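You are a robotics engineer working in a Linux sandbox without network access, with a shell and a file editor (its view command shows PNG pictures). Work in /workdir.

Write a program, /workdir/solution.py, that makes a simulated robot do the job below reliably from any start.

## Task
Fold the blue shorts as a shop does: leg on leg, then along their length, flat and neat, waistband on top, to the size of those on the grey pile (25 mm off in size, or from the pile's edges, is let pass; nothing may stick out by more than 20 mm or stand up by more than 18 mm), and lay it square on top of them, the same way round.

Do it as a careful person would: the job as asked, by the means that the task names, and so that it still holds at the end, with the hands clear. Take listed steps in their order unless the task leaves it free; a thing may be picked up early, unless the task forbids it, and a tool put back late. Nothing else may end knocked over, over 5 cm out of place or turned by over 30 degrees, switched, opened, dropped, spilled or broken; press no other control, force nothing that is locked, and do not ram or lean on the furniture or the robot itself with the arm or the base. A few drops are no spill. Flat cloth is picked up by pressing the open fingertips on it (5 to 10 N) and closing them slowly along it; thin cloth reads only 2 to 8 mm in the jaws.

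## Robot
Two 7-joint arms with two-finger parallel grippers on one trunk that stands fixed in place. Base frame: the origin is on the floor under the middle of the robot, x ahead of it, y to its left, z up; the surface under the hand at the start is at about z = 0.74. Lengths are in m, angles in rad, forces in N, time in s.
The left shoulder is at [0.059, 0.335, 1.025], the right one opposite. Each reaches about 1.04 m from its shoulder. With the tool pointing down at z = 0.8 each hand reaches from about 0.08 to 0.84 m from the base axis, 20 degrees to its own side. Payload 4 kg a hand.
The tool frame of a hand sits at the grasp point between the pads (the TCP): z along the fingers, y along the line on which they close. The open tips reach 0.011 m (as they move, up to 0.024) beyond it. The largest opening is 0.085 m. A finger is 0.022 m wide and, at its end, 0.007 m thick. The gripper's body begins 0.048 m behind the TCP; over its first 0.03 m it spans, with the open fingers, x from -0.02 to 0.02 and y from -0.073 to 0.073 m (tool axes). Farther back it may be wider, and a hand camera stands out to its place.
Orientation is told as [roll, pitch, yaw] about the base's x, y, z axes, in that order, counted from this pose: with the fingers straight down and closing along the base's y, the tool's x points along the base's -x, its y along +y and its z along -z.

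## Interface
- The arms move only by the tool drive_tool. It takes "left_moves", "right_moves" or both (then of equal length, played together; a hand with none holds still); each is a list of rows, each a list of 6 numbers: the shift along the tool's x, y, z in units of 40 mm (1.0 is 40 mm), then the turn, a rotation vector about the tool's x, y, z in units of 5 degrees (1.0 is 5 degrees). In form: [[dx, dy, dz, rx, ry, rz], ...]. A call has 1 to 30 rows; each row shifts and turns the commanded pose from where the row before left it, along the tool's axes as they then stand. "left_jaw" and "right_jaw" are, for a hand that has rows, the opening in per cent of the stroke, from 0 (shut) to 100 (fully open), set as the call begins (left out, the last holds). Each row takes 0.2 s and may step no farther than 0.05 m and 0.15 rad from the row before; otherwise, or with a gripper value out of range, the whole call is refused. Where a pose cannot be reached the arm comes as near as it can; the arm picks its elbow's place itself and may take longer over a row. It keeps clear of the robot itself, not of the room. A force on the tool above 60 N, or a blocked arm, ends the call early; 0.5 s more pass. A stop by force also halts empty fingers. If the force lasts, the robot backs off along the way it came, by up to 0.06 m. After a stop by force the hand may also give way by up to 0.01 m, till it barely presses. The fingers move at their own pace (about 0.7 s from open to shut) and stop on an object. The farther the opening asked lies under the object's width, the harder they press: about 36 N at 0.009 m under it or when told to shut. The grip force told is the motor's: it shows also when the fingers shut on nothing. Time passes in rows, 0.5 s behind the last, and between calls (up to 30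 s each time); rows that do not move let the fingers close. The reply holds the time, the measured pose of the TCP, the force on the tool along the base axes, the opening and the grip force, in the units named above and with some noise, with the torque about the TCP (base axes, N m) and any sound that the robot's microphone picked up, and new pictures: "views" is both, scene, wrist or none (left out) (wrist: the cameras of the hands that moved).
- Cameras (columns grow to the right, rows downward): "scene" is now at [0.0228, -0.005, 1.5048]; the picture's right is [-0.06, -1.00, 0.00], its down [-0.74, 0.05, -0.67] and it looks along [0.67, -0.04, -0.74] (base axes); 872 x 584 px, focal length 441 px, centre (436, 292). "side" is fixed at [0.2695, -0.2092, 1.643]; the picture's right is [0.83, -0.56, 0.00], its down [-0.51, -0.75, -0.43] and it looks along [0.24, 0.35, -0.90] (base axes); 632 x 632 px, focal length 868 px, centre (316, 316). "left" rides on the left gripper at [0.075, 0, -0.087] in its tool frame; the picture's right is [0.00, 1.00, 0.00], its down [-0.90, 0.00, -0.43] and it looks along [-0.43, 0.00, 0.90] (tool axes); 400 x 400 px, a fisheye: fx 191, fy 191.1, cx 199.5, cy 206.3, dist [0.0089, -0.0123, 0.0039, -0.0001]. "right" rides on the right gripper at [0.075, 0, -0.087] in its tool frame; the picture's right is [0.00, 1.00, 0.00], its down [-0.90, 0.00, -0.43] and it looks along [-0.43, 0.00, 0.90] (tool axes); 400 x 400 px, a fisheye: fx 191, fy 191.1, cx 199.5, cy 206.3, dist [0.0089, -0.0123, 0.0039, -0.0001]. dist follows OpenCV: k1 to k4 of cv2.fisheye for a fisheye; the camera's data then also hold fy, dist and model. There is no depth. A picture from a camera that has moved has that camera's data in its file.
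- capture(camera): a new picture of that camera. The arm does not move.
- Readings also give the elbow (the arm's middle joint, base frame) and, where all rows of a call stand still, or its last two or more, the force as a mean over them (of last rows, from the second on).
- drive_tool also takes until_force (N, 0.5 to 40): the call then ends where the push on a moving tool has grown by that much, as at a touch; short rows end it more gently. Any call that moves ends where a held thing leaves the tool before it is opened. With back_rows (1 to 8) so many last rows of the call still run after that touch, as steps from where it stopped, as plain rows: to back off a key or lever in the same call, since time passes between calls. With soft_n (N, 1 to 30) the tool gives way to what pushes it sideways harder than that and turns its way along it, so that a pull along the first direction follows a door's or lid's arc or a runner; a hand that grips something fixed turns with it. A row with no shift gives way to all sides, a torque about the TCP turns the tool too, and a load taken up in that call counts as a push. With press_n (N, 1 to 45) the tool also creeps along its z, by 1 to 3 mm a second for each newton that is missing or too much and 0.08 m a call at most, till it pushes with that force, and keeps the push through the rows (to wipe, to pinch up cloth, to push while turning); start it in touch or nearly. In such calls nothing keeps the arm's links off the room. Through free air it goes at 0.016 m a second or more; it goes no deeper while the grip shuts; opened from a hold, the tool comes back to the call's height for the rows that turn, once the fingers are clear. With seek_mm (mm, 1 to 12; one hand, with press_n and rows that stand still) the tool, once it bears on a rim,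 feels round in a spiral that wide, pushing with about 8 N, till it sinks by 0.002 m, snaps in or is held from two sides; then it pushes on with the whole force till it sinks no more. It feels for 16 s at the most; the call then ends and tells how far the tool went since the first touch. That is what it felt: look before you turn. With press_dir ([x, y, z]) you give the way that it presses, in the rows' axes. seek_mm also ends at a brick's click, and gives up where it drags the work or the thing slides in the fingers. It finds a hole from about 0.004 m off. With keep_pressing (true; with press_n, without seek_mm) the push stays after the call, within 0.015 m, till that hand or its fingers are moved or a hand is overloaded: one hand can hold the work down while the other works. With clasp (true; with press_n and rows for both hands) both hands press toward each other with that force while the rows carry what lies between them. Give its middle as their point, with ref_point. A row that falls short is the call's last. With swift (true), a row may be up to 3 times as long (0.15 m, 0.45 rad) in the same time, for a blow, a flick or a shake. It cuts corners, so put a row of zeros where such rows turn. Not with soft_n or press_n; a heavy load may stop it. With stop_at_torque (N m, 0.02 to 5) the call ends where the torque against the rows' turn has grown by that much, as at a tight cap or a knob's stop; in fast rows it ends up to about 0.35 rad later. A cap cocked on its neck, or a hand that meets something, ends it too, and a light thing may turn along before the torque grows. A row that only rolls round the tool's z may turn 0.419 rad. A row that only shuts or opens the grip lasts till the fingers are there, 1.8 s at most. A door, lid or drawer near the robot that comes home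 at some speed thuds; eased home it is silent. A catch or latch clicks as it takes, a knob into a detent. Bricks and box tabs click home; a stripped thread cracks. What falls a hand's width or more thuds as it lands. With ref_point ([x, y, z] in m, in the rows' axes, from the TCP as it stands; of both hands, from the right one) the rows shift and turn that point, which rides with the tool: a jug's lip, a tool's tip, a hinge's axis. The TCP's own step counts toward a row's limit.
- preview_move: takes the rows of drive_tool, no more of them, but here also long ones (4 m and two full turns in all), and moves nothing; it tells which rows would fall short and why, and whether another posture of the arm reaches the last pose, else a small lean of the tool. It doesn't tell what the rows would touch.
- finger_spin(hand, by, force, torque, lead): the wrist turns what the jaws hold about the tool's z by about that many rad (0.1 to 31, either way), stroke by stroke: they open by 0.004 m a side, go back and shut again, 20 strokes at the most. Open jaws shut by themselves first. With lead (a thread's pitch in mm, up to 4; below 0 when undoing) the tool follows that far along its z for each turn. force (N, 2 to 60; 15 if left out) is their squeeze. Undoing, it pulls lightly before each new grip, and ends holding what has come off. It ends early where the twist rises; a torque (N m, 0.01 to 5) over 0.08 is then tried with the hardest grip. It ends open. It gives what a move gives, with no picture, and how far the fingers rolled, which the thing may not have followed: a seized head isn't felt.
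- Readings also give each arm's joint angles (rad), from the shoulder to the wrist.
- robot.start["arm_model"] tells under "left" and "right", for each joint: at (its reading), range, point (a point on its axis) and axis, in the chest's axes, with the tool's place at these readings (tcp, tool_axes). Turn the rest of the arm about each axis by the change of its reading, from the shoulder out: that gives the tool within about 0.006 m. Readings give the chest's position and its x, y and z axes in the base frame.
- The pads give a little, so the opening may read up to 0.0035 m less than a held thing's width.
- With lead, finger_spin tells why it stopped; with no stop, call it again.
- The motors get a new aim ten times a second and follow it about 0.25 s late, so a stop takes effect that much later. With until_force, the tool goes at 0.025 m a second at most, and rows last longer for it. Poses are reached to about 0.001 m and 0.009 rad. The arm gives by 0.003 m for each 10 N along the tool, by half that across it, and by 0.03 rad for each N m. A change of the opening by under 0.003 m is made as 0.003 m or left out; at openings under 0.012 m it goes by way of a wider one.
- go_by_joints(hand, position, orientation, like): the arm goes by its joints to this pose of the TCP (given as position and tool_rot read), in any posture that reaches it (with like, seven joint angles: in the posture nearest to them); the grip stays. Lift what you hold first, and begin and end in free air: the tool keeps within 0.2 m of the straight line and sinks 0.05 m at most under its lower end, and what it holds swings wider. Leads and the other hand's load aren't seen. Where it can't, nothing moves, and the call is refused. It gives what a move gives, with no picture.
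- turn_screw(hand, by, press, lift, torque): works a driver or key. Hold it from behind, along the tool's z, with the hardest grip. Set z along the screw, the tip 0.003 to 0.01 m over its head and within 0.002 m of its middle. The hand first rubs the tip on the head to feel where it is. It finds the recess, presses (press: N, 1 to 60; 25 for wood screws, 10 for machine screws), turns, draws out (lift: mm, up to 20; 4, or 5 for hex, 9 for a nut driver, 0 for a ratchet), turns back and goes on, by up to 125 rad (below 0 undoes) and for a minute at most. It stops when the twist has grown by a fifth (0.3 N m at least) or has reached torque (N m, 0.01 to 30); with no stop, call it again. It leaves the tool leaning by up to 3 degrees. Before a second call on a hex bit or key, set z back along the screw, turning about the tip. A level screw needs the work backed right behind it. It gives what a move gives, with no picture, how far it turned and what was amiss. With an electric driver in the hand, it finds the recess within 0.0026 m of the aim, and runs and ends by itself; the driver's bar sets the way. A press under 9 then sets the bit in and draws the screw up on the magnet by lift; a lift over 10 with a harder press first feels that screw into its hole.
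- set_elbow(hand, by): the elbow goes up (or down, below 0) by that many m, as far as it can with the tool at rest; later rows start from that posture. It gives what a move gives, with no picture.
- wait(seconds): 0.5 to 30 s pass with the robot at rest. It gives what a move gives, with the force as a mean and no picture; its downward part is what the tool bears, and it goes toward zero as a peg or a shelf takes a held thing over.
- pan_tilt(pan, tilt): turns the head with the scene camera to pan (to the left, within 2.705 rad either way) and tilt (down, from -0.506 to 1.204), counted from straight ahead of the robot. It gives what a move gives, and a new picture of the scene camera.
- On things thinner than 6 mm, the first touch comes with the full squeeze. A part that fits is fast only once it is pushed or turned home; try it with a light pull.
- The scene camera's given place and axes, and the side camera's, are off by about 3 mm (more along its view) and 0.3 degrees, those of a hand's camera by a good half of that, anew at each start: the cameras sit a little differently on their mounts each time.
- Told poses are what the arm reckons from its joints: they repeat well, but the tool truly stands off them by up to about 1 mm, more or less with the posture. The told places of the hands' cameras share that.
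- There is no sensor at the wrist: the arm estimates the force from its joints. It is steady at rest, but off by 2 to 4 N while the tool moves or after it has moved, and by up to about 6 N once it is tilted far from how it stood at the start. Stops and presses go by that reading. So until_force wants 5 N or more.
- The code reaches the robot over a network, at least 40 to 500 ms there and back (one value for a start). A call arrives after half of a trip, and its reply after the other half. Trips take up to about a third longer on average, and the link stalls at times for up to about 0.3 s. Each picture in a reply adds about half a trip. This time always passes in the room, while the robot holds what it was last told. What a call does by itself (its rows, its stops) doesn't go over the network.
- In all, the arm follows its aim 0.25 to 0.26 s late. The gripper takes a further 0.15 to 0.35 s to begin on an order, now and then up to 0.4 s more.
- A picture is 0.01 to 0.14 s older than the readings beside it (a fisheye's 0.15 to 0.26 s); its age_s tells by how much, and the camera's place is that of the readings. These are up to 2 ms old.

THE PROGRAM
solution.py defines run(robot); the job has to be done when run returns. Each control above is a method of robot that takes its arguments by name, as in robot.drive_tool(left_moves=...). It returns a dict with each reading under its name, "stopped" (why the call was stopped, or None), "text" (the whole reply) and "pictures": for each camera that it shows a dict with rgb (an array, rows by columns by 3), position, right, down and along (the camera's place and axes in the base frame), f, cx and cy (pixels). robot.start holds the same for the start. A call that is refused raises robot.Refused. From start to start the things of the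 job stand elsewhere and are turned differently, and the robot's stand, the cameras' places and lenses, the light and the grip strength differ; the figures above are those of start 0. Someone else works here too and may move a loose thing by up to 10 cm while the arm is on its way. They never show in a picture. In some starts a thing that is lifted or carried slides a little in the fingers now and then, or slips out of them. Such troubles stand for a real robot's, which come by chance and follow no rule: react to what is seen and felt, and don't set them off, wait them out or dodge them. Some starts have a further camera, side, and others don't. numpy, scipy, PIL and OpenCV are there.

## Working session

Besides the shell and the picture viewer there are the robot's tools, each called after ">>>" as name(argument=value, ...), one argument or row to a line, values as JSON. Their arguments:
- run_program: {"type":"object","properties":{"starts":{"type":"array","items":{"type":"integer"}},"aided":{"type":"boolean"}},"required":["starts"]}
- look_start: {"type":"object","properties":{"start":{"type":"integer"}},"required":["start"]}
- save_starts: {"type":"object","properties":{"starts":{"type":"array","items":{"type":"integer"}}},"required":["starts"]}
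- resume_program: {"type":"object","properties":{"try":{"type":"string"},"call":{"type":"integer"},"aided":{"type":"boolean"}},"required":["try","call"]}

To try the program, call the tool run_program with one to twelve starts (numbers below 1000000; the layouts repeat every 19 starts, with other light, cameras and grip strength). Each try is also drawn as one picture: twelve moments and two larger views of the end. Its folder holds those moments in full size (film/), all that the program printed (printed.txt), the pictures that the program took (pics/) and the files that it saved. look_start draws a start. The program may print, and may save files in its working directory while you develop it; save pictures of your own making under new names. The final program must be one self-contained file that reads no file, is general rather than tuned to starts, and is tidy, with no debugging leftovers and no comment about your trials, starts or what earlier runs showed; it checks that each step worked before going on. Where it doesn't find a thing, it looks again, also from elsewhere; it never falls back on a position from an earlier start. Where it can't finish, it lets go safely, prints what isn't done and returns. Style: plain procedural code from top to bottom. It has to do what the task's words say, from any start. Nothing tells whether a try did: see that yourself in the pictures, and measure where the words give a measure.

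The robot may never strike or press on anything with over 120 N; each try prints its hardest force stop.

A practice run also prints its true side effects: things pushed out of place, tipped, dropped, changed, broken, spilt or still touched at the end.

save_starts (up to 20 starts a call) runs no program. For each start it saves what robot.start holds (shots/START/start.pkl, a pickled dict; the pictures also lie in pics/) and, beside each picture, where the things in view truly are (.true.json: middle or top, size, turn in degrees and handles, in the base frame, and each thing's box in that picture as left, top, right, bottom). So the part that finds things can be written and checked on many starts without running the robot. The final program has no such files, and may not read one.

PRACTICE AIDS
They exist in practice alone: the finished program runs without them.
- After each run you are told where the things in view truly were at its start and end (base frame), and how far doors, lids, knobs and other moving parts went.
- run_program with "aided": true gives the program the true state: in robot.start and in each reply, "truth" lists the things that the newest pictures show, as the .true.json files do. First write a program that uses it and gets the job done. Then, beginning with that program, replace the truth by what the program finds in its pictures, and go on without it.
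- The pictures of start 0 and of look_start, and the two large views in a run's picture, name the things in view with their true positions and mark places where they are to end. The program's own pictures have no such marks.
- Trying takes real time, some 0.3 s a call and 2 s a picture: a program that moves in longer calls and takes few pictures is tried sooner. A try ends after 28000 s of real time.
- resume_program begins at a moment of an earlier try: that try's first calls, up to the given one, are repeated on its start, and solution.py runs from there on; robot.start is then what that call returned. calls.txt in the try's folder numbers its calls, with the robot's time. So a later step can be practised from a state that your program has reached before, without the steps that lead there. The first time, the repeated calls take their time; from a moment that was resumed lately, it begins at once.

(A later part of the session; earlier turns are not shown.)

```bash
cd /workdir; cat dev/p3.py
```

```text
# ---------------------------------------------------------------- spreading the shorts out

def survey(robot):
    """Find the table and the pile, and share out the room between the pile and the table's left edge."""
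    for h in HANDS:
        AIM[h] = measured(h, -SIDE[h] * (STATE[h + '_joint angles'][6] + 0.6))
        set_posture(robot, h)
    aside = note(robot.pan_tilt(pan=-0.6, tilt=0.85))['pictures']['scene']
    ahead = note(robot.pan_tilt(pan=0., tilt=0.85))['pictures']['scene']
    ROOM.update(find_table(ahead, GRID[shorts_mask(ahead, TABLE_Z + 0.03)].mean(0)))
    for c in (ahead, aside):
        pile = find_pile(c)
        if pile is not None:
            ROOM['pile'] = pile
    if 'pile' not in ROOM:
        raise Lost('the grey pile was not found')
    ROOM['edge'] = turned(placed(FOLDED, ROOM['pile']), -ROOM['turn'])[:, 1].max()
    ROOM['middle'] = min((ROOM['edge'] + ROOM['left']) / 2, max(0.05, ROOM['edge'] + 0.36))
    ROOM['lane'] = max(ROOM['near'] + 0.18, 0.48)
    say('SETUP', V, ROOM)


def draw_out(robot, mask):
    """Hang the shorts by one point and draw them out: what trails last is a corner. End with a far-apart pair in the hands."""
    P = GRID[mask]
    near = P[np.linalg.norm(P - SHOULDER['left'][:2], axis=1) < 0.92]
    if len(near) < len(P) / 2:
        corner = extreme(P, ROOM['turn'] + 2.2)
        pinch_corners(robot, {'right': (corner, outward(P, corner), outward(P, corner))}, 0.045, 0.024)
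        move(robot, {'right': [hand_pose('right', tip('right') + [0, 0, 0.3], AIM['right'][5])]})
        raise Lost('the shorts lie too far to the right')
    STATE['draws'] = STATE.get('draws', -1) + 1
    corner = near[np.argmax(np.linalg.norm(near - P.mean(0) + 0.03 * heading(ROOM['turn'] + np.pi + 2.4 * STATE['draws']), axis=1))]
    out = outward(P, corner)
    trail = ROOM['turn'] - np.pi / 2
    end = on_table(ROOM['lane'], min(max(ROOM['edge'] + 0.06, -0.3) + 0.7, ROOM['left'] + 0.08))
    for i in range(4):
        pinch_corners(robot, {'left': (corner, out, out + np.pi / 2)}, 0.045, 0.018 if i else 0.024)
        hang_and_lay(robot, {'left': end}, trail, 0.68, 0.7, {'left': angle(end - SHOULDER['left'][:2]) - 0.3}, 0.2)
        P = GRID[shorts_mask(head_view(robot))]
        corner = extreme(P, trail)
        out = outward(P, corner)
        length = np.linalg.norm(corner - tip('left')[:2])
        say('tip', corner, length)
        if length > (0.55, 0.48, 0.45, 0)[i]:
            break
        move(robot, {'left': [hand_pose('left', [*(end + 0.17 * heading(trail)), TABLE_Z + 0.06], AIM['left'][5])]}, speed=0.4)
        let_go(robot, ['left'])
    pinch_corners(robot, {'right': (corner, out, out + np.pi / 2)}, 0.045, 0.018)


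def take_far_tip(robot, mask):
    """The shorts lie as a triangle: its far tip and the end farther from it are the two hems."""
    P = GRID[mask]
    far = extreme(P, ROOM['turn'])
    ends = {h: extreme(P, ROOM['turn'] + SIDE[h] * 2.0) for h in HANDS}
    ends[min(HANDS, key=lambda h: np.linalg.norm(far - ends[h]))] = far
    pinch_corners(robot, {h: (p, outward(P, p), outward(P, p)) for h, p in ends.items()}, 0.045, 0.018)


def lay_wide(robot):
    """Stretch what the hands hold and lay it out toward the robot."""
    d = tip('left') - tip('right')
    span = min(np.linalg.norm(d), 0.53)
    turn = wrap(ROOM['turn'] + np.pi / 2 - angle(d))
    ends = {h: on_table(max(ROOM['near'] + 0.03, 0.37), min(ROOM['middle'], 0.38) + SIDE[h] * span / 2) for h in HANDS}
    hang_and_lay(robot, ends, ROOM['turn'], 0.43, 0.53, {h: AIM[h][5] + turn for h in HANDS}, 0.025, widest=0.565)
    let_go(robot, HANDS)


def lay_flat(robot, mask, pose, swing):
    """Take the waistband by its ends and lay the shorts flat, with the waistband toward the robot."""
    facing = np.sign(np.cos(pose[2] - ROOM['turn']))
    out = {h: pose[2] + facing * SIDE[h] * 0.75 * np.pi for h in HANDS}
    corners = {h: corner_near(mask, placed(SEAM[0] * [1, facing * SIDE[h]], pose), out[h]) for h in HANDS}
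    pinch_corners(robot, {h: (corners[h], out[h], out[h]) for h in HANDS}, 0.04, 0.012)
    turn = wrap(2 * (ROOM['turn'] - pose[2])) / 2
    yaws = {h: AIM[h][5] + turn - (facing < 0) * SIDE[h] * np.pi / 2 for h in HANDS}
    span = min(0.3, np.linalg.norm(tip('left') - tip('right')) - 0.015)
    ends = {h: on_table(max(ROOM['near'] + 0.02, 0.35) + 0.024, min(ROOM['middle'], 0.33) + SIDE[h] * span / 2) for h in HANDS}
    hang_and_lay(robot, ends, ROOM['turn'], 0.43, 0.55, yaws, 0.02, widest=0.31, swing=swing)
    let_go(robot, HANDS, brush={h: ROOM['turn'] + SIDE[h] * 2.1 for h in HANDS} if V['brush'] else None)


def leg_is_flat(mask, pose, side):
    """Whether this leg lies at full width, with no corner tucked under."""
    P = local(GRID[mask], pose) * [1, side]
    P = P[P[:, 1] > 0]
    if not len(P):
        return False
    outer, inner = extreme(P, 0.85), extreme(P, -0.7)
    say('leg', side, outer, inner, filled(P, outer), filled(P, inner))
    return filled(P, outer) < 0.375 and filled(P, inner) < 0.43 and outer[1] - inner[1] > 0.215 and min(outer[0], inner[0]) > 0.4


def lies_flat(mask, pose):
    return area(mask) > 0.195 and all(leg_is_flat(mask, pose, side) for side in (1, -1))


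def spread(robot):
    """Work the shorts from a heap to lying flat."""
    triangles, lays = 0, 0
    for _ in range(16):
        if STATE['t'] > V['limit']: raise Done()
        mask = look(robot)
        if not mask.any():
            raise Lost('the shorts are not in view')
        pose, contrast = max((fit(mask, HIPS, ROOM['turn'] + a, 35, 0.02) for a in (0, np.pi)), key=lambda f: f[1].mean())
        hips = contrast.mean() > (0.7 if area(mask) > 0.165 else 0.78) and area(mask) > 0.12
        say('STATE', triangles, lays, area(mask), pose, contrast.mean())
        if hips and lays and np.cos(pose[2] - ROOM['turn']) > 0.96 and lies_flat(mask, pose):
            return
        try:
            if hips and lays < 4:
                triangles, lays = 0, lays + 1
                lay_flat(robot, mask, pose, swing=lays != 3)
            elif triangles and area(mask) > 0.085:
                triangles, lays = triangles - 1, 0
                take_far_tip(robot, mask)
                lay_wide(robot)
            else:
                triangles, lays = 0, 0
                draw_out(robot, mask)
                lay_wide(robot)
                triangles = 2
        except Lost as why:
            say('LOST', str(why))
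            put_down(robot)
    raise Lost('the shorts do not lie flat')


# ---------------------------------------------------------------- folding

def fold_legs(robot):
    """Lay the left leg on the right: the left hand carries the hem's corner, the right hand the waistband's."""
    mask = look(robot)
    pose, _ = fit(mask, HIPS, ROOM['turn'], 20, 0.02)
    if not lies_flat(mask, pose):
        raise Spoiled('the shorts do not lie flat')
    out, corner, inset = {'left': 0.9, 'right': 0.75 * np.pi}, {'left': SEAM[-1], 'right': SEAM[0]}, {'left': V['e'], 'right': 0.028}
    at = {(h, s): corner_near(mask, placed(corner[h] * [1, s], pose), pose[2] + s * out[h]) for h in HANDS for s in (1, -1)}
    pinch_corners(robot, {h: (at[h, 1], pose[2] + out[h], pose[2] + out[h]) for h in HANDS}, 0.04, 0.012)
    start, yaw = {h: tip(h) for h in HANDS}, {h: AIM[h][5] for h in HANDS}
    ends = {h: at[h, -1] - inset[h] * heading(pose[2] - out[h]) for h in HANDS}
    ends['left'] = ends['right'] + unit(ends['left'] - ends['right']) * (np.linalg.norm(start['left'] - start['right']) - 0.012)

    def arc(h, s):
        radius = (ends[h] - start[h][:2]) / 2
        z = start[h][2] + (floor(ends[h]) + 0.021 - start[h][2]) * s ** 0.3 + 0.75 * np.linalg.norm(radius) * np.sin(np.pi * s)
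        return [*(start[h][:2] + radius * (1 - np.cos(np.pi * s))), z], yaw[h] - 2 * (yaw[h] - pose[2]) * s

    move(robot, path(HANDS, arc, np.linspace(0.06, 1, 14)), speed=[0.15] + [0.24] * 11 + [0.15, 0.1])
    let_go(robot, HANDS, brush={h: pose[2] - out[h] for h in HANDS} if V['brush2'] else None)


def fold_length(robot):
    """Lay the waistband over the legs, as far as makes the pile's length."""
    mask = look(robot)
    pose, contrast = fit(mask, HALF, ROOM['turn'], 20)
    P = local(GRID[mask], pose)
    say('HALF', pose, contrast.mean(), area(mask), bounds(P))
    leg_is_flat(mask, pose, -1)
    if contrast.mean() < 0.7 or not 0.095 < area(mask) < 0.13:
        raise Spoiled('the legs do not lie on each other')
    right, left = bounds(P[P[:, 0] < 0.04])[:, 1]
    lanes = {h: (left + right) / 2 + SIDE[h] * max((left - right) / 2 - 0.027, 0.063) for h in HANDS}
    tilt = {h: SIDE[h] * 0.55 for h in HANDS}
    depth = grip_edge(robot, pose, 0., lanes, tilt, 0.005, 0.065)
    waist = np.mean([local(tip(h)[:2], pose)[0] - depth[h] for h in HANDS])

    def carried(h, x, z, y=0.):
        return edge_pose(h, [*placed([waist + x, lanes[h] + y], pose), TABLE_Z + z], pose[2], -0.3, tilt[h])

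    # Where the far end is out of reach, a higher lift first draws the legs nearer.
    drawn = 0.
    while drawn < 0.15 and any(carried(h, 0.575 - drawn - depth[h], 0.022) is None for h in HANDS):
        drawn += 0.01
    say('drawn', drawn)
    ways = {}
    for h in HANDS:
        spine, radius = 0.28 - drawn, 0.275 - depth[h]
        angles = np.linspace(np.arccos(min((spine - 0.07) / radius, 0.7)), np.pi, 10)
        ways[h] = [carried(h, 0.05, 0.1 + drawn, -min(drawn, 0.06))]
        ways[h] += [carried(h, spine - radius * np.cos(a), 0.022 + 0.75 * radius * np.sin(a)) for a in angles]
    move(robot, ways, speed=[0.15] + [0.2] * 9 + [0.1])
    let_go(robot, HANDS, 0.035, brush={h: pose[2] for h in HANDS})


# ---------------------------------------------------------------- onto the pile

def notch_in(mask, pose):
    """Where a finger fits deepest into the notch between the hems and the waistband's side."""
    free = GRID[cv2.distanceTransform((~mask).astype(np.uint8), cv2.DIST_L2, 5) * CELL > 0.013]
    P = local(free, pose)
    near = (abs(P[:, 0] - 0.075) < 0.06) & (abs(P[:, 1] + 0.08) < 0.06)
    if not near.any():
        raise Lost('the notch is not in view')
    return extreme(free[near], pose[2] + NOTCH)


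def pull_square(robot, lying, notch, spine):
    """The shorts lie short of the pile: draw the notch to its place, while the left hand follows through the poses `spine`."""
    mask = shorts_mask(hand_views(robot, {'right': placed([0.03, -0.04], lying)})['right'], PILE_Z + 0.006)
    inward, tilt = lying[2] + NOTCH, {'right': 0.2}
    at = notch_in(mask, lying)
    say('notch', at, notch, local(at, lying))
    edge = {'right': np.array([*(at + 0.009 * heading(inward)), PILE_Z])}
    while tilt['right'] < 0.9 and edge_pose('right', edge['right'], inward, 0.45, tilt['right'], give=0.) is None:
        tilt['right'] += 0.1
    hover(robot, sweep_poses(edge, inward, tilt, 0.01, 0.06, 0.06), 0.06)
    sweep_shut(robot, edge, inward, tilt, 0.01, 0.06)
    start = tip('right')
    way = [edge_pose('right', [*(start[:2] + (notch - at) * s), PILE_Z + 0.012], inward, 0.45, tilt['right']) for s in np.linspace(0, 1, len(spine))]
    together = next((i for i, q in enumerate(spine) if q is None), len(spine))
    move(robot, {'left': spine[:together], 'right': way[:together]}, speed=0.08, views='both')
    let_go(robot, ['left'], 0.03, brush={'left': lying[2] + np.pi})
    if way[together:]:
        move(robot, {'right': way[together:]}, speed=0.08)
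    let_go(robot, ['right'], 0.035, brush={'right': inward + np.pi})


def lay_on_pile(robot):
    """Lift the folded shorts by their fold, and lay them on the pile as they hang from it."""
    mask = look(robot)
    if not 0.05 < area(mask) < 0.1:
        raise Spoiled('the shorts are not folded')
    pictures = hand_views(robot, {'left': GRID[mask].mean(0), 'right': ROOM['pile'][:2]})
    pile = find_pile(pictures['right'])
    pile = ROOM['pile'] = ROOM['pile'] if pile is None else pile
    mask = shorts_mask(pictures['left'], TABLE_Z + 0.012)
    pose, contrast = fit(mask, FOLDED, ROOM['turn'], 25)
    low, high = bounds(local(GRID[mask], pose))
    pose[:2] = placed((low + high) / 2, pose)
    P, spine = local(GRID[mask], pose), (low[0] - high[0]) / 2
    say('FOLDED', pose, contrast.mean(), area(mask), high - low)
    if contrast.mean() < 0.55:
        raise Spoiled('the shorts are not folded neatly')
    notch = placed(local(notch_in(mask, pose), pose), pile)
    right, left = bounds(P[P[:, 0] < spine + 0.035])[:, 1]
    lanes, tilt = {'left': left - 0.04, 'right': right + 0.032}, {'left': 0.6, 'right': -0.15}
    depth = grip_edge(robot, pose, spine, lanes, tilt, 0.012, 0.06)
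    start, top = {h: tip(h) for h in HANDS}, PILE_Z + 0.27

    def short_by(offset):
        return np.array([*placed(offset * heading(NOTCH), pile), pile[2]])

    def laying(h, s, offset):
        x = first + (spine + depth[h] - first) * s
        z = PILE_Z + 0.012 + (top - PILE_Z - 0.012) * (1 - s) ** 1.35
        return edge_pose(h, [*placed([x, lanes[h]], short_by(offset)), z], pile[2], 0.9 * s, tilt[h])

    def rising(h, s):
        return edge_pose(h, [*(start[h][:2] + 0.1 * s ** 1.5 * heading(pose[2])), TABLE_Z + (top - TABLE_Z) * s], pose[2], 0.45 * (1 - s), tilt[h])

    def carrying(h, s):
        a, b = start[h][:2] + 0.1 * heading(pose[2]), placed([first, lanes[h]], short_by(offset))
        return edge_pose(h, [*(a + (b - a) * s), top], pose[2] + wrap(pile[2] - pose[2]) * s, 0., tilt[h])

    # Where the left hand cannot get beyond the pile, the shorts are laid short of it first.
    for offset, first in [(0, 0.19), (0, 0.175), (0, 0.16)][:3 * (not V['force'])] + [(d, 0.17) for d in np.arange(V['force'] or 0.07, 0.5, 0.01)]:
        if all(laying(h, s, offset) is not None for h in HANDS for s in (0, 0.5, 1)):
            break
    say('GOAL', offset, first)
    steps = np.linspace(0.1, 1, 10)
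    move(robot, {h: [rising(h, s) for s in steps] for h in HANDS}, speed=[0.1] + [0.2] * 9)
    move(robot, {h: [carrying(h, s) for s in steps] for h in HANDS}, speed=[0.15] + [0.24] * 8 + [0.12], hold=2, views='scene')
    move(robot, {h: [laying(h, s, offset) for s in steps] for h in HANDS}, speed=[0.18] * 9 + [0.1])
    if offset:
        let_go(robot, ['right'], 0.03, brush={'right': pile[2] + np.pi})
        pull_square(robot, short_by(offset), notch, [laying('left', 1, d) for d in np.linspace(offset, 0, 13)])
    else:
        let_go(robot, HANDS, 0.03, brush={h: pile[2] + np.pi for h in HANDS})


def inspect(robot):
    """Check the size, the place and the outline of the shorts on the pile."""
    park(robot)
    head_view(robot)
    mask = shorts_mask(hand_views(robot, {'right': ROOM['pile'][:2]})['right'], PILE_Z + 0.012)
    pose, contrast = fit(mask, FOLDED, ROOM['pile'][2], 25)
    off = bounds(local(GRID[mask], ROOM['pile'])) - bounds(FOLDED)
    say('RESULT', local(pose[:2], ROOM['pile']), pose[2] - ROOM['pile'][2], contrast.mean(), area(mask), off)
    park(robot)


def do_job(robot):
    steps = [spread, fold_legs, fold_length, lay_on_pile, inspect]
    step = mishaps = 0
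    while step < len(steps) and mishaps < 8:
        try:
            steps[step](robot)
            step += 1
        except (Lost, robot.Refused) as why:
            say('LOST', steps[step].__name__, repr(why))
            put_down(robot)
            mishaps += 1
            if isinstance(why, Spoiled) or mishaps % 3 == 0:
                step = 0


def run(robot):
    note(robot.start)
    i = [0, 4, 7, 8, 18, 6, 16, 11, 3, 10, 9, 13, 1, 5, 12, 14, 15, 17, 2].index(start_number() % 19)
    V.update(limit=260, brush=i % 2, brush2=i % 3 != 2, e=0.012, force=0)
    try:
        survey(robot)
        do_job(robot)
    except (Done, Lost) as e:
        say('END', repr(e))
```

```bash
cd /workdir; cat dev/dry.py dev/t_dry.py dev/fake.py dev/clear.py
```

```text
# ---- dry run: the arms go through the motions above the cloth, with made-up masks
def polymask(P):
    im = np.zeros(GX.shape, np.uint8)
    cv2.fillPoly(im, [np.round(np.stack([(GY[0, 0] - P[:, 1]) / CELL, (GX[0, 0] - P[:, 0]) / CELL], -1)).astype(np.int32)], 1)
    return im > 0
FLAT = np.vstack([SEAM, INSEAM, INSEAM[-2::-1] * MIRROR, SEAM[::-1] * MIRROR, SEAM[:1]])
DRY = {'mask': None}
_mask, _drive, _hang, _letgo, _legs, _length, _pull, _pile, _note = shorts_mask, drive, hang_and_lay, let_go, fold_legs, fold_length, pull_square, lay_on_pile, note
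shorts_mask = lambda c, z=0.746: _mask(robot_start['pictures']['scene'], 0.76) if DRY['mask'] is None else DRY['mask']
tension = lambda: 0
def note(r):
    _note(r)
    for h in HANDS: STATE[h + '_gripper_width'] = 0.008
    return r
def drive(robot, poses, **options):
    options.pop('press_n', None)
    if options.get('views') in ('both', 'scene') : options.pop('views')
    lift = lambda q: np.array([q[0], q[1], max(q[2], FLOOR), *q[3:]])
    for h in poses:
        if np.linalg.norm(lift(AIM[h]) - AIM[h]) > 0: AIM[h] = lift(AIM[h])
    r = _drive(robot, {h: [lift(q) for q in qs] for h, qs in poses.items()}, **options)
    if STATE['short']: say('SHORT', *[(h, np.round(qs[-1], 3).tolist()) for h, qs in poses.items()])
    for h, qs in poses.items():
        if not STATE['short'] and not r['stopped']: AIM[h] = qs[-1].copy()
    return r
def hang_and_lay(robot, ends, trail, length, *a, **k):
    _hang(robot, ends, trail, length, *a, **k)
    mid = np.mean([tip(h)[:2] for h in ends], 0)
    if len(ends) == 1:
        q = mid + heading(trail) * 0.58; e = np.array([.05, 0])
        DRY['mask'] = polymask(np.array([mid, (mid + q) / 2 + e, q, (mid + q) / 2 - e]))
    else:
        wide = 'swing' not in k
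        DRY['pose'] = np.array([*(mid + on_table(0.41 if wide else -0.024, 0)), ROOM['turn'] + np.pi * wide])
        DRY['mask'] = polymask(placed(FLAT, DRY['pose']))
def fold_legs(robot):
    _legs(robot); DRY['mask'] = polymask(placed(HALF, DRY['pose']))
def fold_length(robot):
    _length(robot); DRY['mask'] = polymask(placed(FOLDED, np.array([*placed([0.42, -0.155], DRY['pose']), DRY['pose'][2]])))
def pull_square(robot, lying, *a):
    DRY['mask'] = polymask(placed(FOLDED, lying)); _pull(robot, lying, *a)
def lay_on_pile(robot):
    _pile(robot); DRY['mask'] = polymask(placed(FOLDED, ROOM['pile']))
_run = run
def run(robot):
    global robot_start
    robot_start = robot.start
    _run(robot)
import sys, os; sys.path.insert(0, '/workdir/dev')
from fake import *
from multiprocessing import Pool
piles = {0:(.49,-.463,-97),1:(.601,-.548,-71),2:(.115,-.87,-135),3:(.586,-.747,-105),4:(.409,-.483,-91),5:(.597,-.554,-82),6:(.504,-.535,-70),7:(.455,-.498,-98),8:(.564,-.405,-100),9:(.588,-.185,-79),10:(.711,-.601,-96),11:(.648,-.611,-98),12:(.638,-.619,-107),13:(.643,-.095,-84),14:(.689,-.47,-66),15:(.646,-.5,-66),16:(.646,-.542,-101),17:(.475,-.107,-112),18:(.618,-.442,-90)}
def one(s):
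    m = loadsol()
    d = '/tmp/fake/x_start%d' % s; os.makedirs(d, exist_ok=True); os.chdir(d)
    if os.path.exists('log.txt'): os.remove('log.txt')
    x, y, a = piles[s]
    rb = Fake(s, dict(name='folded grey shorts', centre=[x, y, .764], yaw=a))
    m.find_pile = lambda c: np.array([x, y, np.radians(a + 90)])
    try: m.run(rb)
    except Exception as e:
        import traceback; return '%d CRASH %s' % (s, traceback.format_exc()[-700:])
    L = open('log.txt').read().split('\n')
    return '%d t=%.0f calls %d\n' % (s, rb.t, m.STATE['n']) + '\n'.join('    ' + l[:170] for l in L if any(k in l for k in ('NO ', 'drawn', 'LOST', 'END', 'GOAL', 'CLOSE')))
if __name__ == '__main__':
    for r in Pool(6).map(one, [int(a) for a in sys.argv[1:]] or range(19)): print(r)
"""Kinematic stand-in for the robot, to catch Python errors and unreachable poses offline."""
import sys, os, pickle, importlib.util, json
import numpy as np, cv2
from scipy.spatial.transform import Rotation as Rot
def loadsol():
    spec = importlib.util.spec_from_file_location('solution', '/workdir/solution.py'); m = importlib.util.module_from_spec(spec); spec.loader.exec_module(m); return m
class Fake:
    class Refused(Exception): pass
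    def __init__(s, start, pile):
        s.start = pickle.load(open('/workdir/shots/%d/start.pkl' % start, 'rb'))
        s.p = {h: np.array(s.start[h + '_position']) for h in ('left', 'right')}
        s.R = {h: Rot.from_euler('xyz', s.start[h + '_tool_rot']).as_matrix() @ np.diag([-1., 1, -1]) for h in s.p}
        s.w = {h: 0.085 for h in s.p}; s.t = 0; s.pile = pile
    def reply(s):
        r = dict(t=s.t, stopped=None, text='', pictures=dict(s.start['pictures']), truth=[s.pile])
        for h in s.p:
            r[h + '_position'] = s.p[h].tolist(); r[h + '_tool_rot'] = Rot.from_matrix(s.R[h] @ np.diag([-1., 1, -1])).as_euler('xyz').tolist()
            r[h + '_force'] = [0, 0, 0]; r[h + '_gripper_width'] = s.w[h]; r[h + '_joint angles'] = [-1.25, 0.62, -1.3, 1.4, 0.6, 1.6, 0.]
        return r
    def drive_tool(s, swift=False, **kw):
        n = set(); track = {h: [(s.p[h], s.R[h])] for h in s.p}
        for h in s.p:
            rows = kw.get(h + '_moves')
            if rows is None:
                assert h + '_jaw' not in kw; continue
            n.add(len(rows)); assert 1 <= len(rows) <= 30
            for r in rows:
                d, a = np.array(r[:3]) * 0.04, np.radians(5) * np.array(r[3:])
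                k = 3 if swift else 1
                assert np.linalg.norm(d) <= 0.05 * k and np.linalg.norm(a) <= 0.15 * k, (d, a, swift)
                s.p[h] = s.p[h] + s.R[h] @ d; s.R[h] = s.R[h] @ Rot.from_rotvec(a).as_matrix(); track[h].append((s.p[h], s.R[h]))
            if h + '_jaw' in kw: s.w[h] = max(0.004, kw[h + '_jaw'] * 0.00085)
        assert len(n) == 1
        from clear import clearance
        at = lambda h, i: track[h][min(i, len(track[h]) - 1)]
        c = min(clearance({h: at(h, i)[0] for h in s.p}, {h: at(h, i)[1] for h in s.p}) for i in range(max(n) + 1))
        if c < 0.135: open('log.txt', 'a').write('   CLOSE %.3f %s\n' % (c, {h[0]: np.round(s.p[h], 2).tolist() for h in s.p}))
        s.t += 0.2 * n.pop() + 0.8
        return s.reply()
    def go_by_joints(s, hand, position, orientation, like):
        s.p[hand] = np.array(position); s.R[hand] = Rot.from_euler('xyz', orientation).as_matrix() @ np.diag([-1., 1, -1]); s.t += 2
        return s.reply()
    def pan_tilt(s, pan, tilt): s.t += 1; return s.reply()
    def capture(s, camera): s.t += 0.3; return s.reply()
def polymask(m, P):
    im = np.zeros(m.GX.shape, np.uint8)
    cv2.fillPoly(im, [np.round(np.stack([(m.GY[0, 0] - P[:, 1]) / m.RES, (m.GX[0, 0] - P[:, 0]) / m.RES], -1)).astype(np.int32)], 1)
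    return im > 0
"""rough arm-to-arm clearance from tool poses"""
import numpy as np
SH = {'left': np.array([0.059, 0.335, 1.025]), 'right': np.array([0.059, -0.335, 1.025])}
def links(h, p, R, up=0.8):
    z = R[:, 2]; w = p - 0.31 * z; g = np.linalg.norm(w - SH[h]); al = (w - SH[h]) / g; sd = 1 if h == 'left' else -1
    out = np.cross([0, 0, sd], al); out /= np.linalg.norm(out)
    b = np.arccos(np.clip((0.3143 ** 2 + g ** 2 - 0.4208 ** 2) / (2 * 0.3143 * g), -1, 1))
    f = al * np.cos(b) - (up * sd * np.cross(al, out) + np.sqrt(1 - up * up) * out) * np.sin(b)
    e = w - 0.3143 * f; t = np.linspace(0, 1, 12)[:, None]
    P = np.vstack([SH[h] + (e - SH[h]) * t, e + (w - e) * t, w + (p - 0.07 * z - w) * t, [p - 0.1 * z + 0.06 * R[:, 0]]])
    return P
def clearance(p, R):
    best = 9
    for up in (0.7, 0.9):
        A, B = (links(h, p[h], R[h], up) for h in ('left', 'right'))
        best = min(best, np.linalg.norm(A[:, None] - B[None], axis=2).min())
    return best
if __name__ == '__main__':
    import sys; sys.path.insert(0, '/workdir/dev')
    from fake import loadsol
    m = loadsol()
    for l, r in [([0.784, 0.244, 0.875, 0.119, -0.015, -0.009], [0.434, 0.339, 0.871, 0.301, 0.228, 0.599]), ([0.78, 0.244, 0.875, 0.119, -0.015, -0.009], [0.421, 0.33, 0.926, 0.302, 0.23, 0.598])]:
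        q = {'left': np.array(l), 'right': np.array(r)}
        print(clearance({h: q[h][:3] for h in q}, {h: m.frame(q[h]) for h in q}))
```

```bash
cd /workdir; ls runs; ls runs/016_start0 runs/016_start0/film runs/015_start0 | head -80; cat shots/0/pics/*scene*.true.json | head -120
```

```text
002_start0
003_start0
003_start15
003_start4
003_start7
004_start0
004_start1
004_start15
004_start16
004_start18
004_start3
004_start4
004_start5
004_start6
004_start7
004_start8
004_start9
005_start0
005_start1
005_start15
005_start16
005_start18
005_start3
005_start4
005_start5
005_start6
005_start7
005_start8
005_start9
006_start6
007_start6
008_start0
008_start19
008_start38
008_start57
008_start76
008_start95
009_start0
009_start1
009_start15
009_start16
009_start18
009_start3
009_start4
009_start5
009_start6
009_start7
009_start8
009_start9
010_start0
010_start1
010_start10
010_start11
010_start12
010_start13
010_start14
010_start16
010_start17
010_start2
010_start3
010_start9
011_start0
011_start10
011_start11
011_start12
011_start13
011_start14
011_start17
011_start3
011_start4
011_start6
011_start7
011_start9
012_start0
012_start10
012_start11
012_start12
012_start13
012_start14
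012_start17
012_start3
012_start4
012_start6
012_start7
012_start9
013_start0
013_start10
013_start11
013_start13
013_start16
013_start18
013_start3
013_start4
013_start6
013_start7
013_start8
013_start9
014_start0
015_start0
016_start0
runs/015_start0:
calls.txt
film
film.png
log.txt
pics
printed.txt
solution.py

runs/016_start0:
calls.txt
film
film.png
log.txt
pics
printed.txt
solution.py

runs/016_start0/film:
00_155s.png
01_159s.png
02_175s.png
03_179s.png
04_201s.png
05_203s.png
06_208s.png
07_212s.png
08_228s.png
09_243s.png
10_258s.png
11_258s.png
{"time_s": 0.0, "things": [{"name": "blue shorts", "centre": [0.492, -0.053, 0.769], "corners": [[0.444, 0.074, 0.741], [0.361, -0.104, 0.741], [0.516, -0.177, 0.752], [0.615, 0.041, 0.742]], "top_z": 0.829, "own_corners": [[0.429, 0.019, 0.748], [0.402, -0.095, 0.741], [0.562, -0.084, 0.742], [0.478, 0.045, 0.745]], "lies_open": 0.2, "neck": [0.581, 0.02, 0.742], "box": [377, 313, 504, 434]}, {"name": "folded grey shorts", "centre": [0.49, -0.463, 0.764], "size": [0.317, 0.278, 0.016], "yaw": -97.0, "tilt": 0, "foot_top_z": [0.756, 0.772], "box": [558, 302, 733, 426]}, {"name": "folded grey shorts", "centre": [0.483, -0.467, 0.748], "size": [0.317, 0.278, 0.016], "yaw": -100.0, "tilt": 0, "foot_top_z": [0.737, 0.758], "box": [568, 311, 728, 429]}]}
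```

View /workdir/start0/pics/000_scene.png

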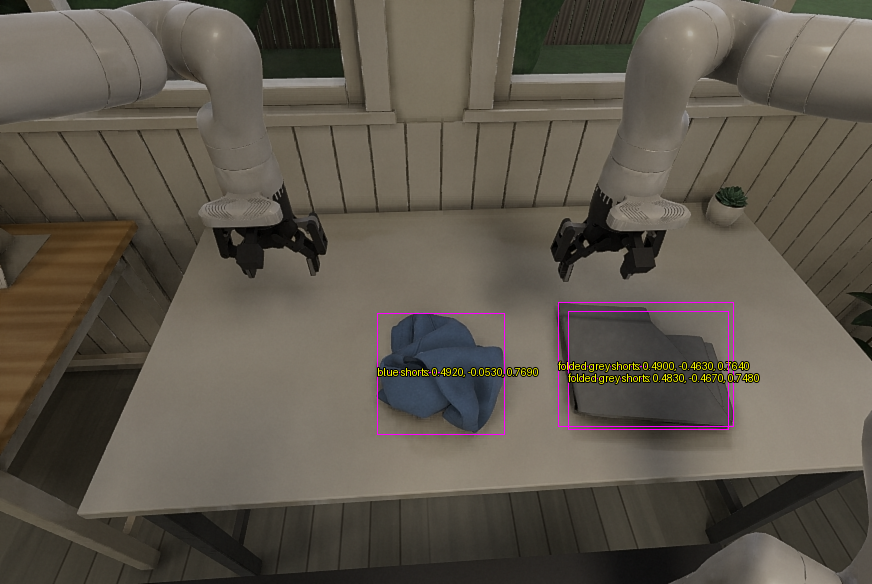

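View /workdir/runs/016_start0/film.png

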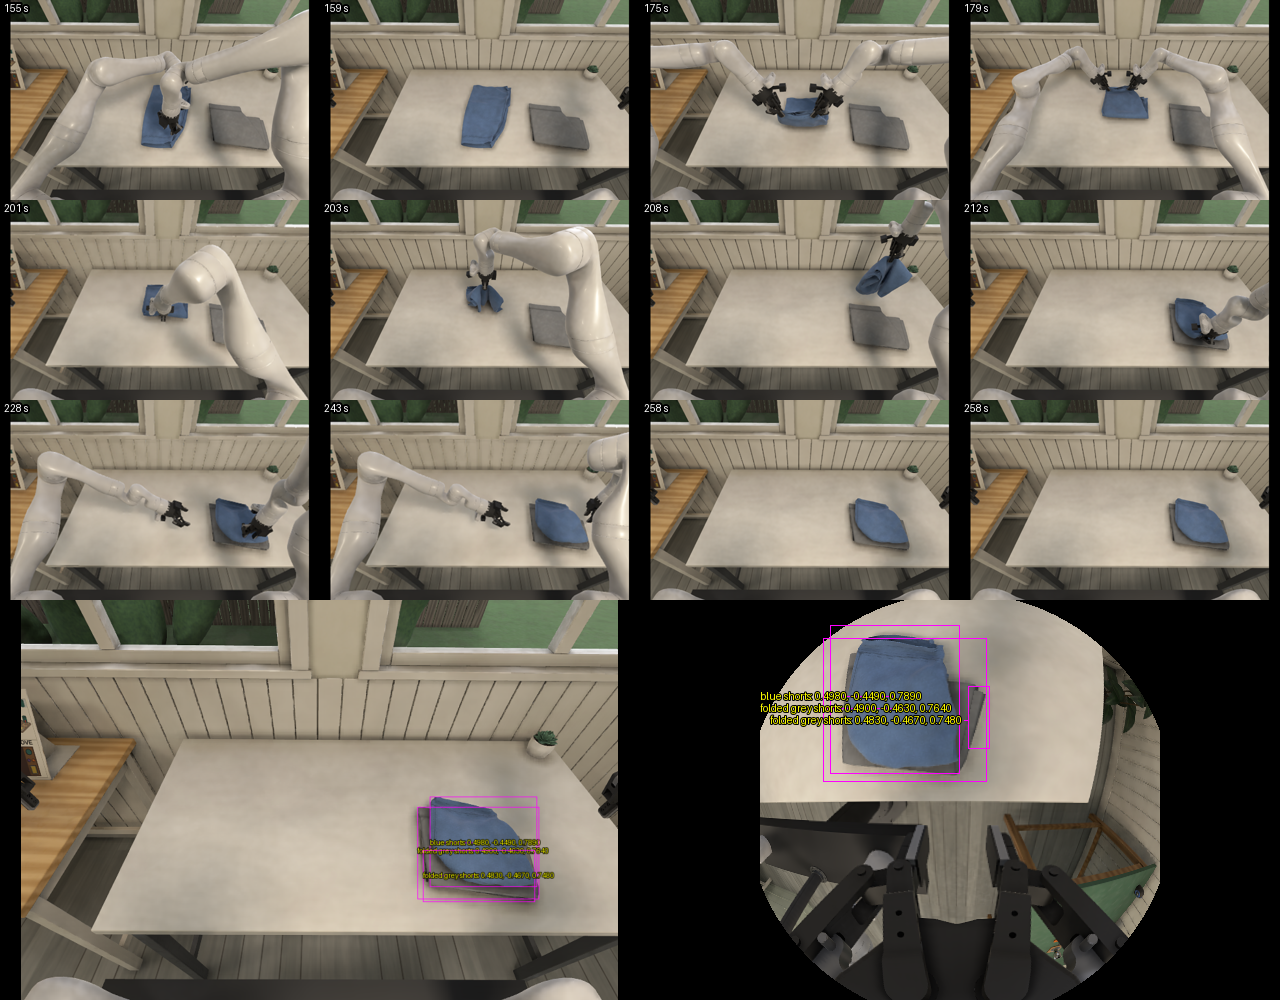

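```bash
cd /workdir; cat runs/016_start0/log.txt | cut -c1-220 | tail -70
```

```text
[20|200.7| 317]    TRUTH 0.781 0.29 [[0.697, -0.152, 0.756], [0.713, -0.19, 0.742], [0.818, -0.074, 0.755], [0.817, -0.07, 0.753]] [0.809, 0.077, 0.75] [[0.561, 0.093, 0.75], [0.542, -0.178, 0.746], [0.712, -0.203, 0.747
[20|200.7| 317]   drive 2 press_n=6 views=wrist right_j=0  ('r', [0.566, -0.033, 0.768, 0.451, -0.029, 1.498], [0.9, -0.5, 3.7], 0.0099, [0.9, 0.3, 0.5])
[20|200.7| 317] depth {'right': np.float64(0.03909474805705389)}
[21|202.7| 335] PIC
[21|202.7| 335]    TRUTH 0.927 0.2 [[0.642, -0.12, 0.755], [0.623, -0.148, 0.741], [0.808, -0.076, 0.755], [0.807, -0.072, 0.753]] [0.79, 0.075, 0.749] [[0.798, 0.079, 0.752], [0.564, 0.023, 0.839], [0.569, -0.14, 0.862]
[21|202.7| 335]   drive 6 views=scene  ('r', [0.638, -0.038, 0.925, 0.224, -0.016, 1.501], [-0.2, -1.7, -1.8], 0.0097, [0.5, -0.0, 0.9])
[22|204.8| 350] PIC
[22|204.8| 350]    TRUTH 1.087 0.11 [[0.727, -0.092, 0.885], [0.689, -0.06, 0.854], [0.804, -0.101, 0.823], [0.792, -0.088, 0.816]] [0.766, 0.04, 0.815] [[0.785, 0.046, 0.811], [0.673, 0.032, 1.012], [0.667, -0.141, 1.02
[22|204.8| 350]   drive 5 views=scene  ('r', [0.741, -0.045, 1.084, 0.499, -0.035, 1.501], [0.7, -1.6, -3.1], 0.0092, [0.5, 0.0, 1.0])
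[23|208.2| 381] PIC
[23|208.2| 381]    TRUTH 1.086 0.11 [[0.658, -0.513, 0.882], [0.617, -0.478, 0.857], [0.74, -0.524, 0.818], [0.727, -0.511, 0.811]] [0.726, -0.384, 0.812] [[0.745, -0.384, 0.811], [0.619, -0.381, 1.019], [0.6, -0.563, 1.
[23|208.2| 381]   drive 13 views=scene  ('r', [0.681, -0.468, 1.083, 0.149, -0.018, 1.449], [-0.1, -1.3, -3.9], 0.0092, [-0.3, -0.1, 1.6])
[24|211.8| 417] PIC
[24|211.8| 417]    TRUTH 0.822 0.24 [[0.542, -0.544, 0.785], [0.534, -0.465, 0.774], [0.634, -0.525, 0.781], [0.638, -0.511, 0.772]] [0.653, -0.371, 0.778] [[0.662, -0.367, 0.777], [0.403, -0.37, 0.794], [0.39, -0.569, 0
[24|211.8| 417]   drive 13 views=both  ('r', [0.394, -0.433, 0.81, 0.199, -0.024, 1.449], [4.2, -0.7, 1.8], 0.0097, [-0.4, -0.1, 1.8])
[25|213.8| 432]   drive 1 right_j=35  ('r', [0.394, -0.433, 0.81, 0.199, -0.024, 1.449], [0.7, -1.3, -0.8], 0.0304, [-0.4, -0.1, 1.8])
[26|215.5| 447] PIC
[26|215.5| 447]    TRUTH 0.822 0.25 [[0.542, -0.546, 0.781], [0.534, -0.465, 0.774], [0.617, -0.533, 0.787], [0.638, -0.51, 0.775]] [0.648, -0.373, 0.785] [[0.657, -0.368, 0.787], [0.38, -0.384, 0.786], [0.382, -0.57, 0.
[26|215.5| 447]   drive 5 views=both  ('r', [0.325, -0.425, 0.89, 0.199, -0.024, 1.449], [0.4, 0.5, -1.5], 0.0304, [-0.6, -0.2, 1.9])
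[27|218.3| 453] PIC
[27|218.3| 453]    TRUTH 0.822 0.25 [[0.542, -0.546, 0.781], [0.534, -0.465, 0.774], [0.617, -0.533, 0.787], [0.638, -0.51, 0.775]] [0.648, -0.373, 0.785] [[0.657, -0.368, 0.787], [0.38, -0.384, 0.786], [0.382, -0.57, 0.
[27|218.3| 453]   drive 9 views=wrist swift=True  ('r', [0.5, -0.466, 1.054, 0.0, 0.0, -0.289], [0.8, -0.9, -0.2], 0.0304, [0.1, 0.7, 0.2])
[27|218.3| 453] FOLDED [0.506, -0.493, -0.143] 0.525 0.058 [-0.148, -0.086] [0.144, 0.158] [0.02, -0.027] -0.02
[28|221.8| 457] PIC
[28|221.8| 457]    TRUTH 0.822 0.25 [[0.542, -0.546, 0.781], [0.534, -0.465, 0.774], [0.617, -0.533, 0.787], [0.638, -0.51, 0.775]] [0.648, -0.373, 0.785] [[0.657, -0.368, 0.787], [0.38, -0.384, 0.786], [0.382, -0.57, 0.
[28|221.8| 457]   drive 13 views=wrist left_ja=100 swift=True  ('l', [0.49, -0.153, 0.835, 0.0, -1.0, 1.571], [-0.1, -1.2, -1.9], 0.0853, [-0.1, -1.0, -1.3])
[29|223.8| 463]   drive 5 right_j=47 swift=True  ('r', [0.407, -0.372, 0.816, 0.0, -0.0, -0.143], [1.4, 0.1, 2.6], 0.0405, [0.2, 0.5, 0.4])
[30|225.0| 473] PIC
[30|225.0| 473]    TRUTH 0.822 0.25 [[0.542, -0.546, 0.781], [0.534, -0.465, 0.774], [0.617, -0.532, 0.787], [0.638, -0.51, 0.776]] [0.647, -0.374, 0.789] [[0.656, -0.37, 0.792], [0.387, -0.372, 0.785], [0.382, -0.57, 0.
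[30|225.0| 473]   drive 3 press_n=12 views=wrist  ('r', [0.408, -0.372, 0.81, -0.003, -0.002, -0.138], [0.0, -0.1, 6.0], 0.0407, [0.2, 0.5, 0.4])
[31|226.1| 483] PIC
[31|226.1| 483]    TRUTH 0.822 0.25 [[0.542, -0.546, 0.781], [0.534, -0.465, 0.774], [0.617, -0.533, 0.787], [0.638, -0.51, 0.775]] [0.648, -0.373, 0.785] [[0.657, -0.368, 0.787], [0.379, -0.385, 0.785], [0.382, -0.57, 0
[31|226.1| 483]   drive 2 views=wrist  ('r', [0.408, -0.372, 0.88, -0.003, -0.002, -0.138], [2.3, -0.2, -0.7], 0.0405, [0.3, 0.6, 0.3]) ('l', [0.49, -0.153, 0.835, 0.0, -1.0, 1.571], [0.8, -1.0, -2.4], 0.0853, [-0.1, -1.
[32|227.7| 489]   drive 3 right_j=47 swift=True  ('r', [0.394, -0.466, 0.816, 0.0, -0.0, -0.143], [0.8, -0.5, 0.9], 0.0405, [-0.0, 0.5, 0.7])
[33|228.9| 499] PIC
[33|228.9| 499]    TRUTH 0.821 0.25 [[0.542, -0.547, 0.78], [0.534, -0.465, 0.774], [0.617, -0.533, 0.787], [0.638, -0.51, 0.775]] [0.648, -0.373, 0.787] [[0.657, -0.369, 0.79], [0.378, -0.386, 0.782], [0.381, -0.569, 0.
[33|228.9| 499]   drive 3 press_n=12 views=wrist  ('r', [0.393, -0.467, 0.809, 0.005, -0.003, -0.144], [1.2, -0.4, 5.5], 0.0405, [-0.0, 0.5, 0.7])
[34|230.1| 509] PIC
[34|230.1| 509]    TRUTH 0.821 0.25 [[0.542, -0.546, 0.78], [0.534, -0.465, 0.774], [0.617, -0.533, 0.787], [0.638, -0.51, 0.775]] [0.648, -0.373, 0.785] [[0.657, -0.368, 0.787], [0.379, -0.385, 0.785], [0.381, -0.57, 0.
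[34|230.1| 509]   drive 2 views=wrist  ('r', [0.393, -0.467, 0.879, 0.005, -0.003, -0.144], [1.1, 0.1, -0.2], 0.0405, [0.1, 0.6, 0.6]) ('l', [0.49, -0.153, 0.835, 0.0, -1.0, 1.571], [0.4, -0.8, -3.2], 0.0853, [-0.1, -1.0
[35|231.6| 515]   drive 3 right_j=47 swift=True  ('r', [0.38, -0.56, 0.816, 0.0, -0.0, -0.143], [1.5, -2.1, 0.7], 0.0405, [-0.2, 0.5, 0.9])
[36|232.8| 524] PIC
[36|232.8| 524]    TRUTH 0.819 0.25 [[0.542, -0.547, 0.78], [0.534, -0.465, 0.774], [0.617, -0.533, 0.787], [0.638, -0.51, 0.775]] [0.648, -0.373, 0.785] [[0.657, -0.368, 0.788], [0.379, -0.385, 0.785], [0.378, -0.569, 0
[36|232.8| 524]   drive 3 press_n=12 views=wrist  ('r', [0.381, -0.561, 0.805, -0.007, 0.003, -0.143], [0.9, -1.2, 3.8], 0.0405, [-0.3, 0.5, 1.0])
[37|234.0| 533] PIC
[37|234.0| 533]    TRUTH 0.819 0.25 [[0.542, -0.547, 0.78], [0.534, -0.465, 0.774], [0.617, -0.533, 0.787], [0.638, -0.51, 0.775]] [0.648, -0.373, 0.785] [[0.657, -0.368, 0.787], [0.379, -0.385, 0.785], [0.378, -0.57, 0.
[37|234.0| 533]   drive 2 views=wrist  ('r', [0.381, -0.561, 0.875, -0.007, 0.003, -0.143], [0.1, -0.5, -0.3], 0.0405, [-0.2, 0.6, 0.8]) ('l', [0.49, -0.153, 0.835, 0.0, -1.0, 1.571], [0.9, -1.6, -0.5], 0.0853, [-0.1, -1
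[38|236.5| 538]   drive 9 right_j=47 swift=True  ('r', [0.486, -0.353, 0.816, 0.0, 0.0, 1.428], [1.1, -1.2, 2.4], 0.0405, [0.0, 0.1, 1.6])
[39|237.8| 548] PIC
[39|237.8| 548]    TRUTH 0.819 0.25 [[0.542, -0.547, 0.78], [0.534, -0.465, 0.775], [0.617, -0.532, 0.787], [0.638, -0.51, 0.775]] [0.648, -0.372, 0.785] [[0.657, -0.368, 0.787], [0.38, -0.384, 0.787], [0.378, -0.57, 0.7
[39|237.8| 548]   drive 3 press_n=12 views=wrist  ('r', [0.486, -0.353, 0.809, -0.001, -0.005, 1.425], [0.9, -0.1, 3.7], 0.0405, [0.0, 0.1, 1.6])
[40|239.0| 558] PIC
[40|239.0| 558]    TRUTH 0.819 0.25 [[0.542, -0.547, 0.78], [0.534, -0.465, 0.774], [0.617, -0.533, 0.787], [0.638, -0.51, 0.775]] [0.648, -0.372, 0.784] [[0.658, -0.368, 0.786], [0.379, -0.385, 0.786], [0.378, -0.57, 0.
[40|239.0| 558]   drive 2 views=wrist  ('r', [0.486, -0.353, 0.879, -0.001, -0.005, 1.425], [0.6, -0.4, -0.7], 0.0405, [0.0, 0.1, 1.6]) ('l', [0.49, -0.153, 0.835, 0.0, -1.0, 1.571], [-0.4, -1.4, -0.9], 0.0853, [-0.1, -1
[41|242.8| 561]   drive 15 right_j=47 swift=True  ('r', [0.508, -0.619, 0.816, -0.0, -0.0, -1.713], [-0.3, 1.1, 0.2], 0.0405, [-0.1, 0.9, -0.6])
[42|244.0| 564] PIC
[42|244.0| 564]    TRUTH 0.819 0.25 [[0.542, -0.547, 0.78], [0.534, -0.465, 0.774], [0.617, -0.533, 0.787], [0.638, -0.51, 0.775]] [0.648, -0.372, 0.784] [[0.658, -0.368, 0.786], [0.379, -0.385, 0.786], [0.378, -0.57, 0.
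[42|244.0| 564]   drive 3 press_n=12 views=wrist  ('r', [0.509, -0.619, 0.8, 0.004, 0.002, -1.715], [1.0, -0.6, 0.9], 0.0405, [-0.1, 0.8, -0.5])
[43|245.1| 566] PIC
[43|245.1| 566]    TRUTH 0.819 0.25 [[0.542, -0.547, 0.78], [0.534, -0.465, 0.774], [0.617, -0.533, 0.787], [0.638, -0.51, 0.775]] [0.648, -0.372, 0.784] [[0.658, -0.368, 0.786], [0.379, -0.385, 0.786], [0.378, -0.57, 0.
[43|245.1| 566]   drive 2 views=wrist  ('r', [0.509, -0.619, 0.869, 0.004, 0.002, -1.715], [1.7, -1.1, -0.1], 0.0405, [-0.1, 0.9, -0.6]) ('l', [0.49, -0.153, 0.835, 0.0, -1.0, 1.571], [0.1, -1.1, -1.0], 0.0853, [-0.1, -1
[44|247.3| 568] PIC
[44|247.3| 568]    TRUTH 0.819 0.25 [[0.542, -0.547, 0.78], [0.534, -0.465, 0.774], [0.617, -0.533, 0.787], [0.638, -0.51, 0.775]] [0.648, -0.372, 0.784] [[0.658, -0.368, 0.786], [0.379, -0.385, 0.786], [0.378, -0.57, 0.
[44|247.3| 568]   drive 7 views=wrist swift=True  ('r', [0.5, -0.466, 1.054, 0.0, 0.0, -0.289], [0.9, -0.6, 1.0], 0.0405, [0.1, 0.7, 0.3])
[44|247.3| 569] FOLDED [0.506, -0.489, -0.143] 0.536 0.058 [-0.148, -0.089] [0.143, 0.158] [0.019, -0.024] -0.021
[45|248.8| 570]   drive 3   ('l', [0.49, -0.153, 0.935, 0.0, -1.0, 1.571], [2.2, -1.5, -3.7], 0.0853, [-0.1, -1.0, -1.5])
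[46|251.8| 573]   drive 11 swift=True  ('l', [0.38, 0.57, 1.08, 0.0, 0.0, 0.0], [0.8, -1.1, -1.3], 0.0853, [-1.5, -1.3, 0.2]) ('r', [0.38, -0.57, 1.08, 0.0, 0.0, 0.0], [0.5, -0.9, -0.2], 0.0405, [-0.1, 0.7, 0.8])
[47|257.6| 577] posture right [0.38, -0.57, 1.08, 0.0, -0.004, 0.002] [-1.457, 0.461, -1.26, 1.482, 0.442, 1.513, 0.206]
[48|257.6| 579] PIC
[48|257.6| 579]    TRUTH 0.819 0.25 [[0.542, -0.547, 0.78], [0.534, -0.465, 0.774], [0.617, -0.533, 0.787], [0.638, -0.51, 0.775]] [0.648, -0.372, 0.784] [[0.658, -0.368, 0.786], [0.379, -0.385, 0.786], [0.378, -0.57, 0.
```

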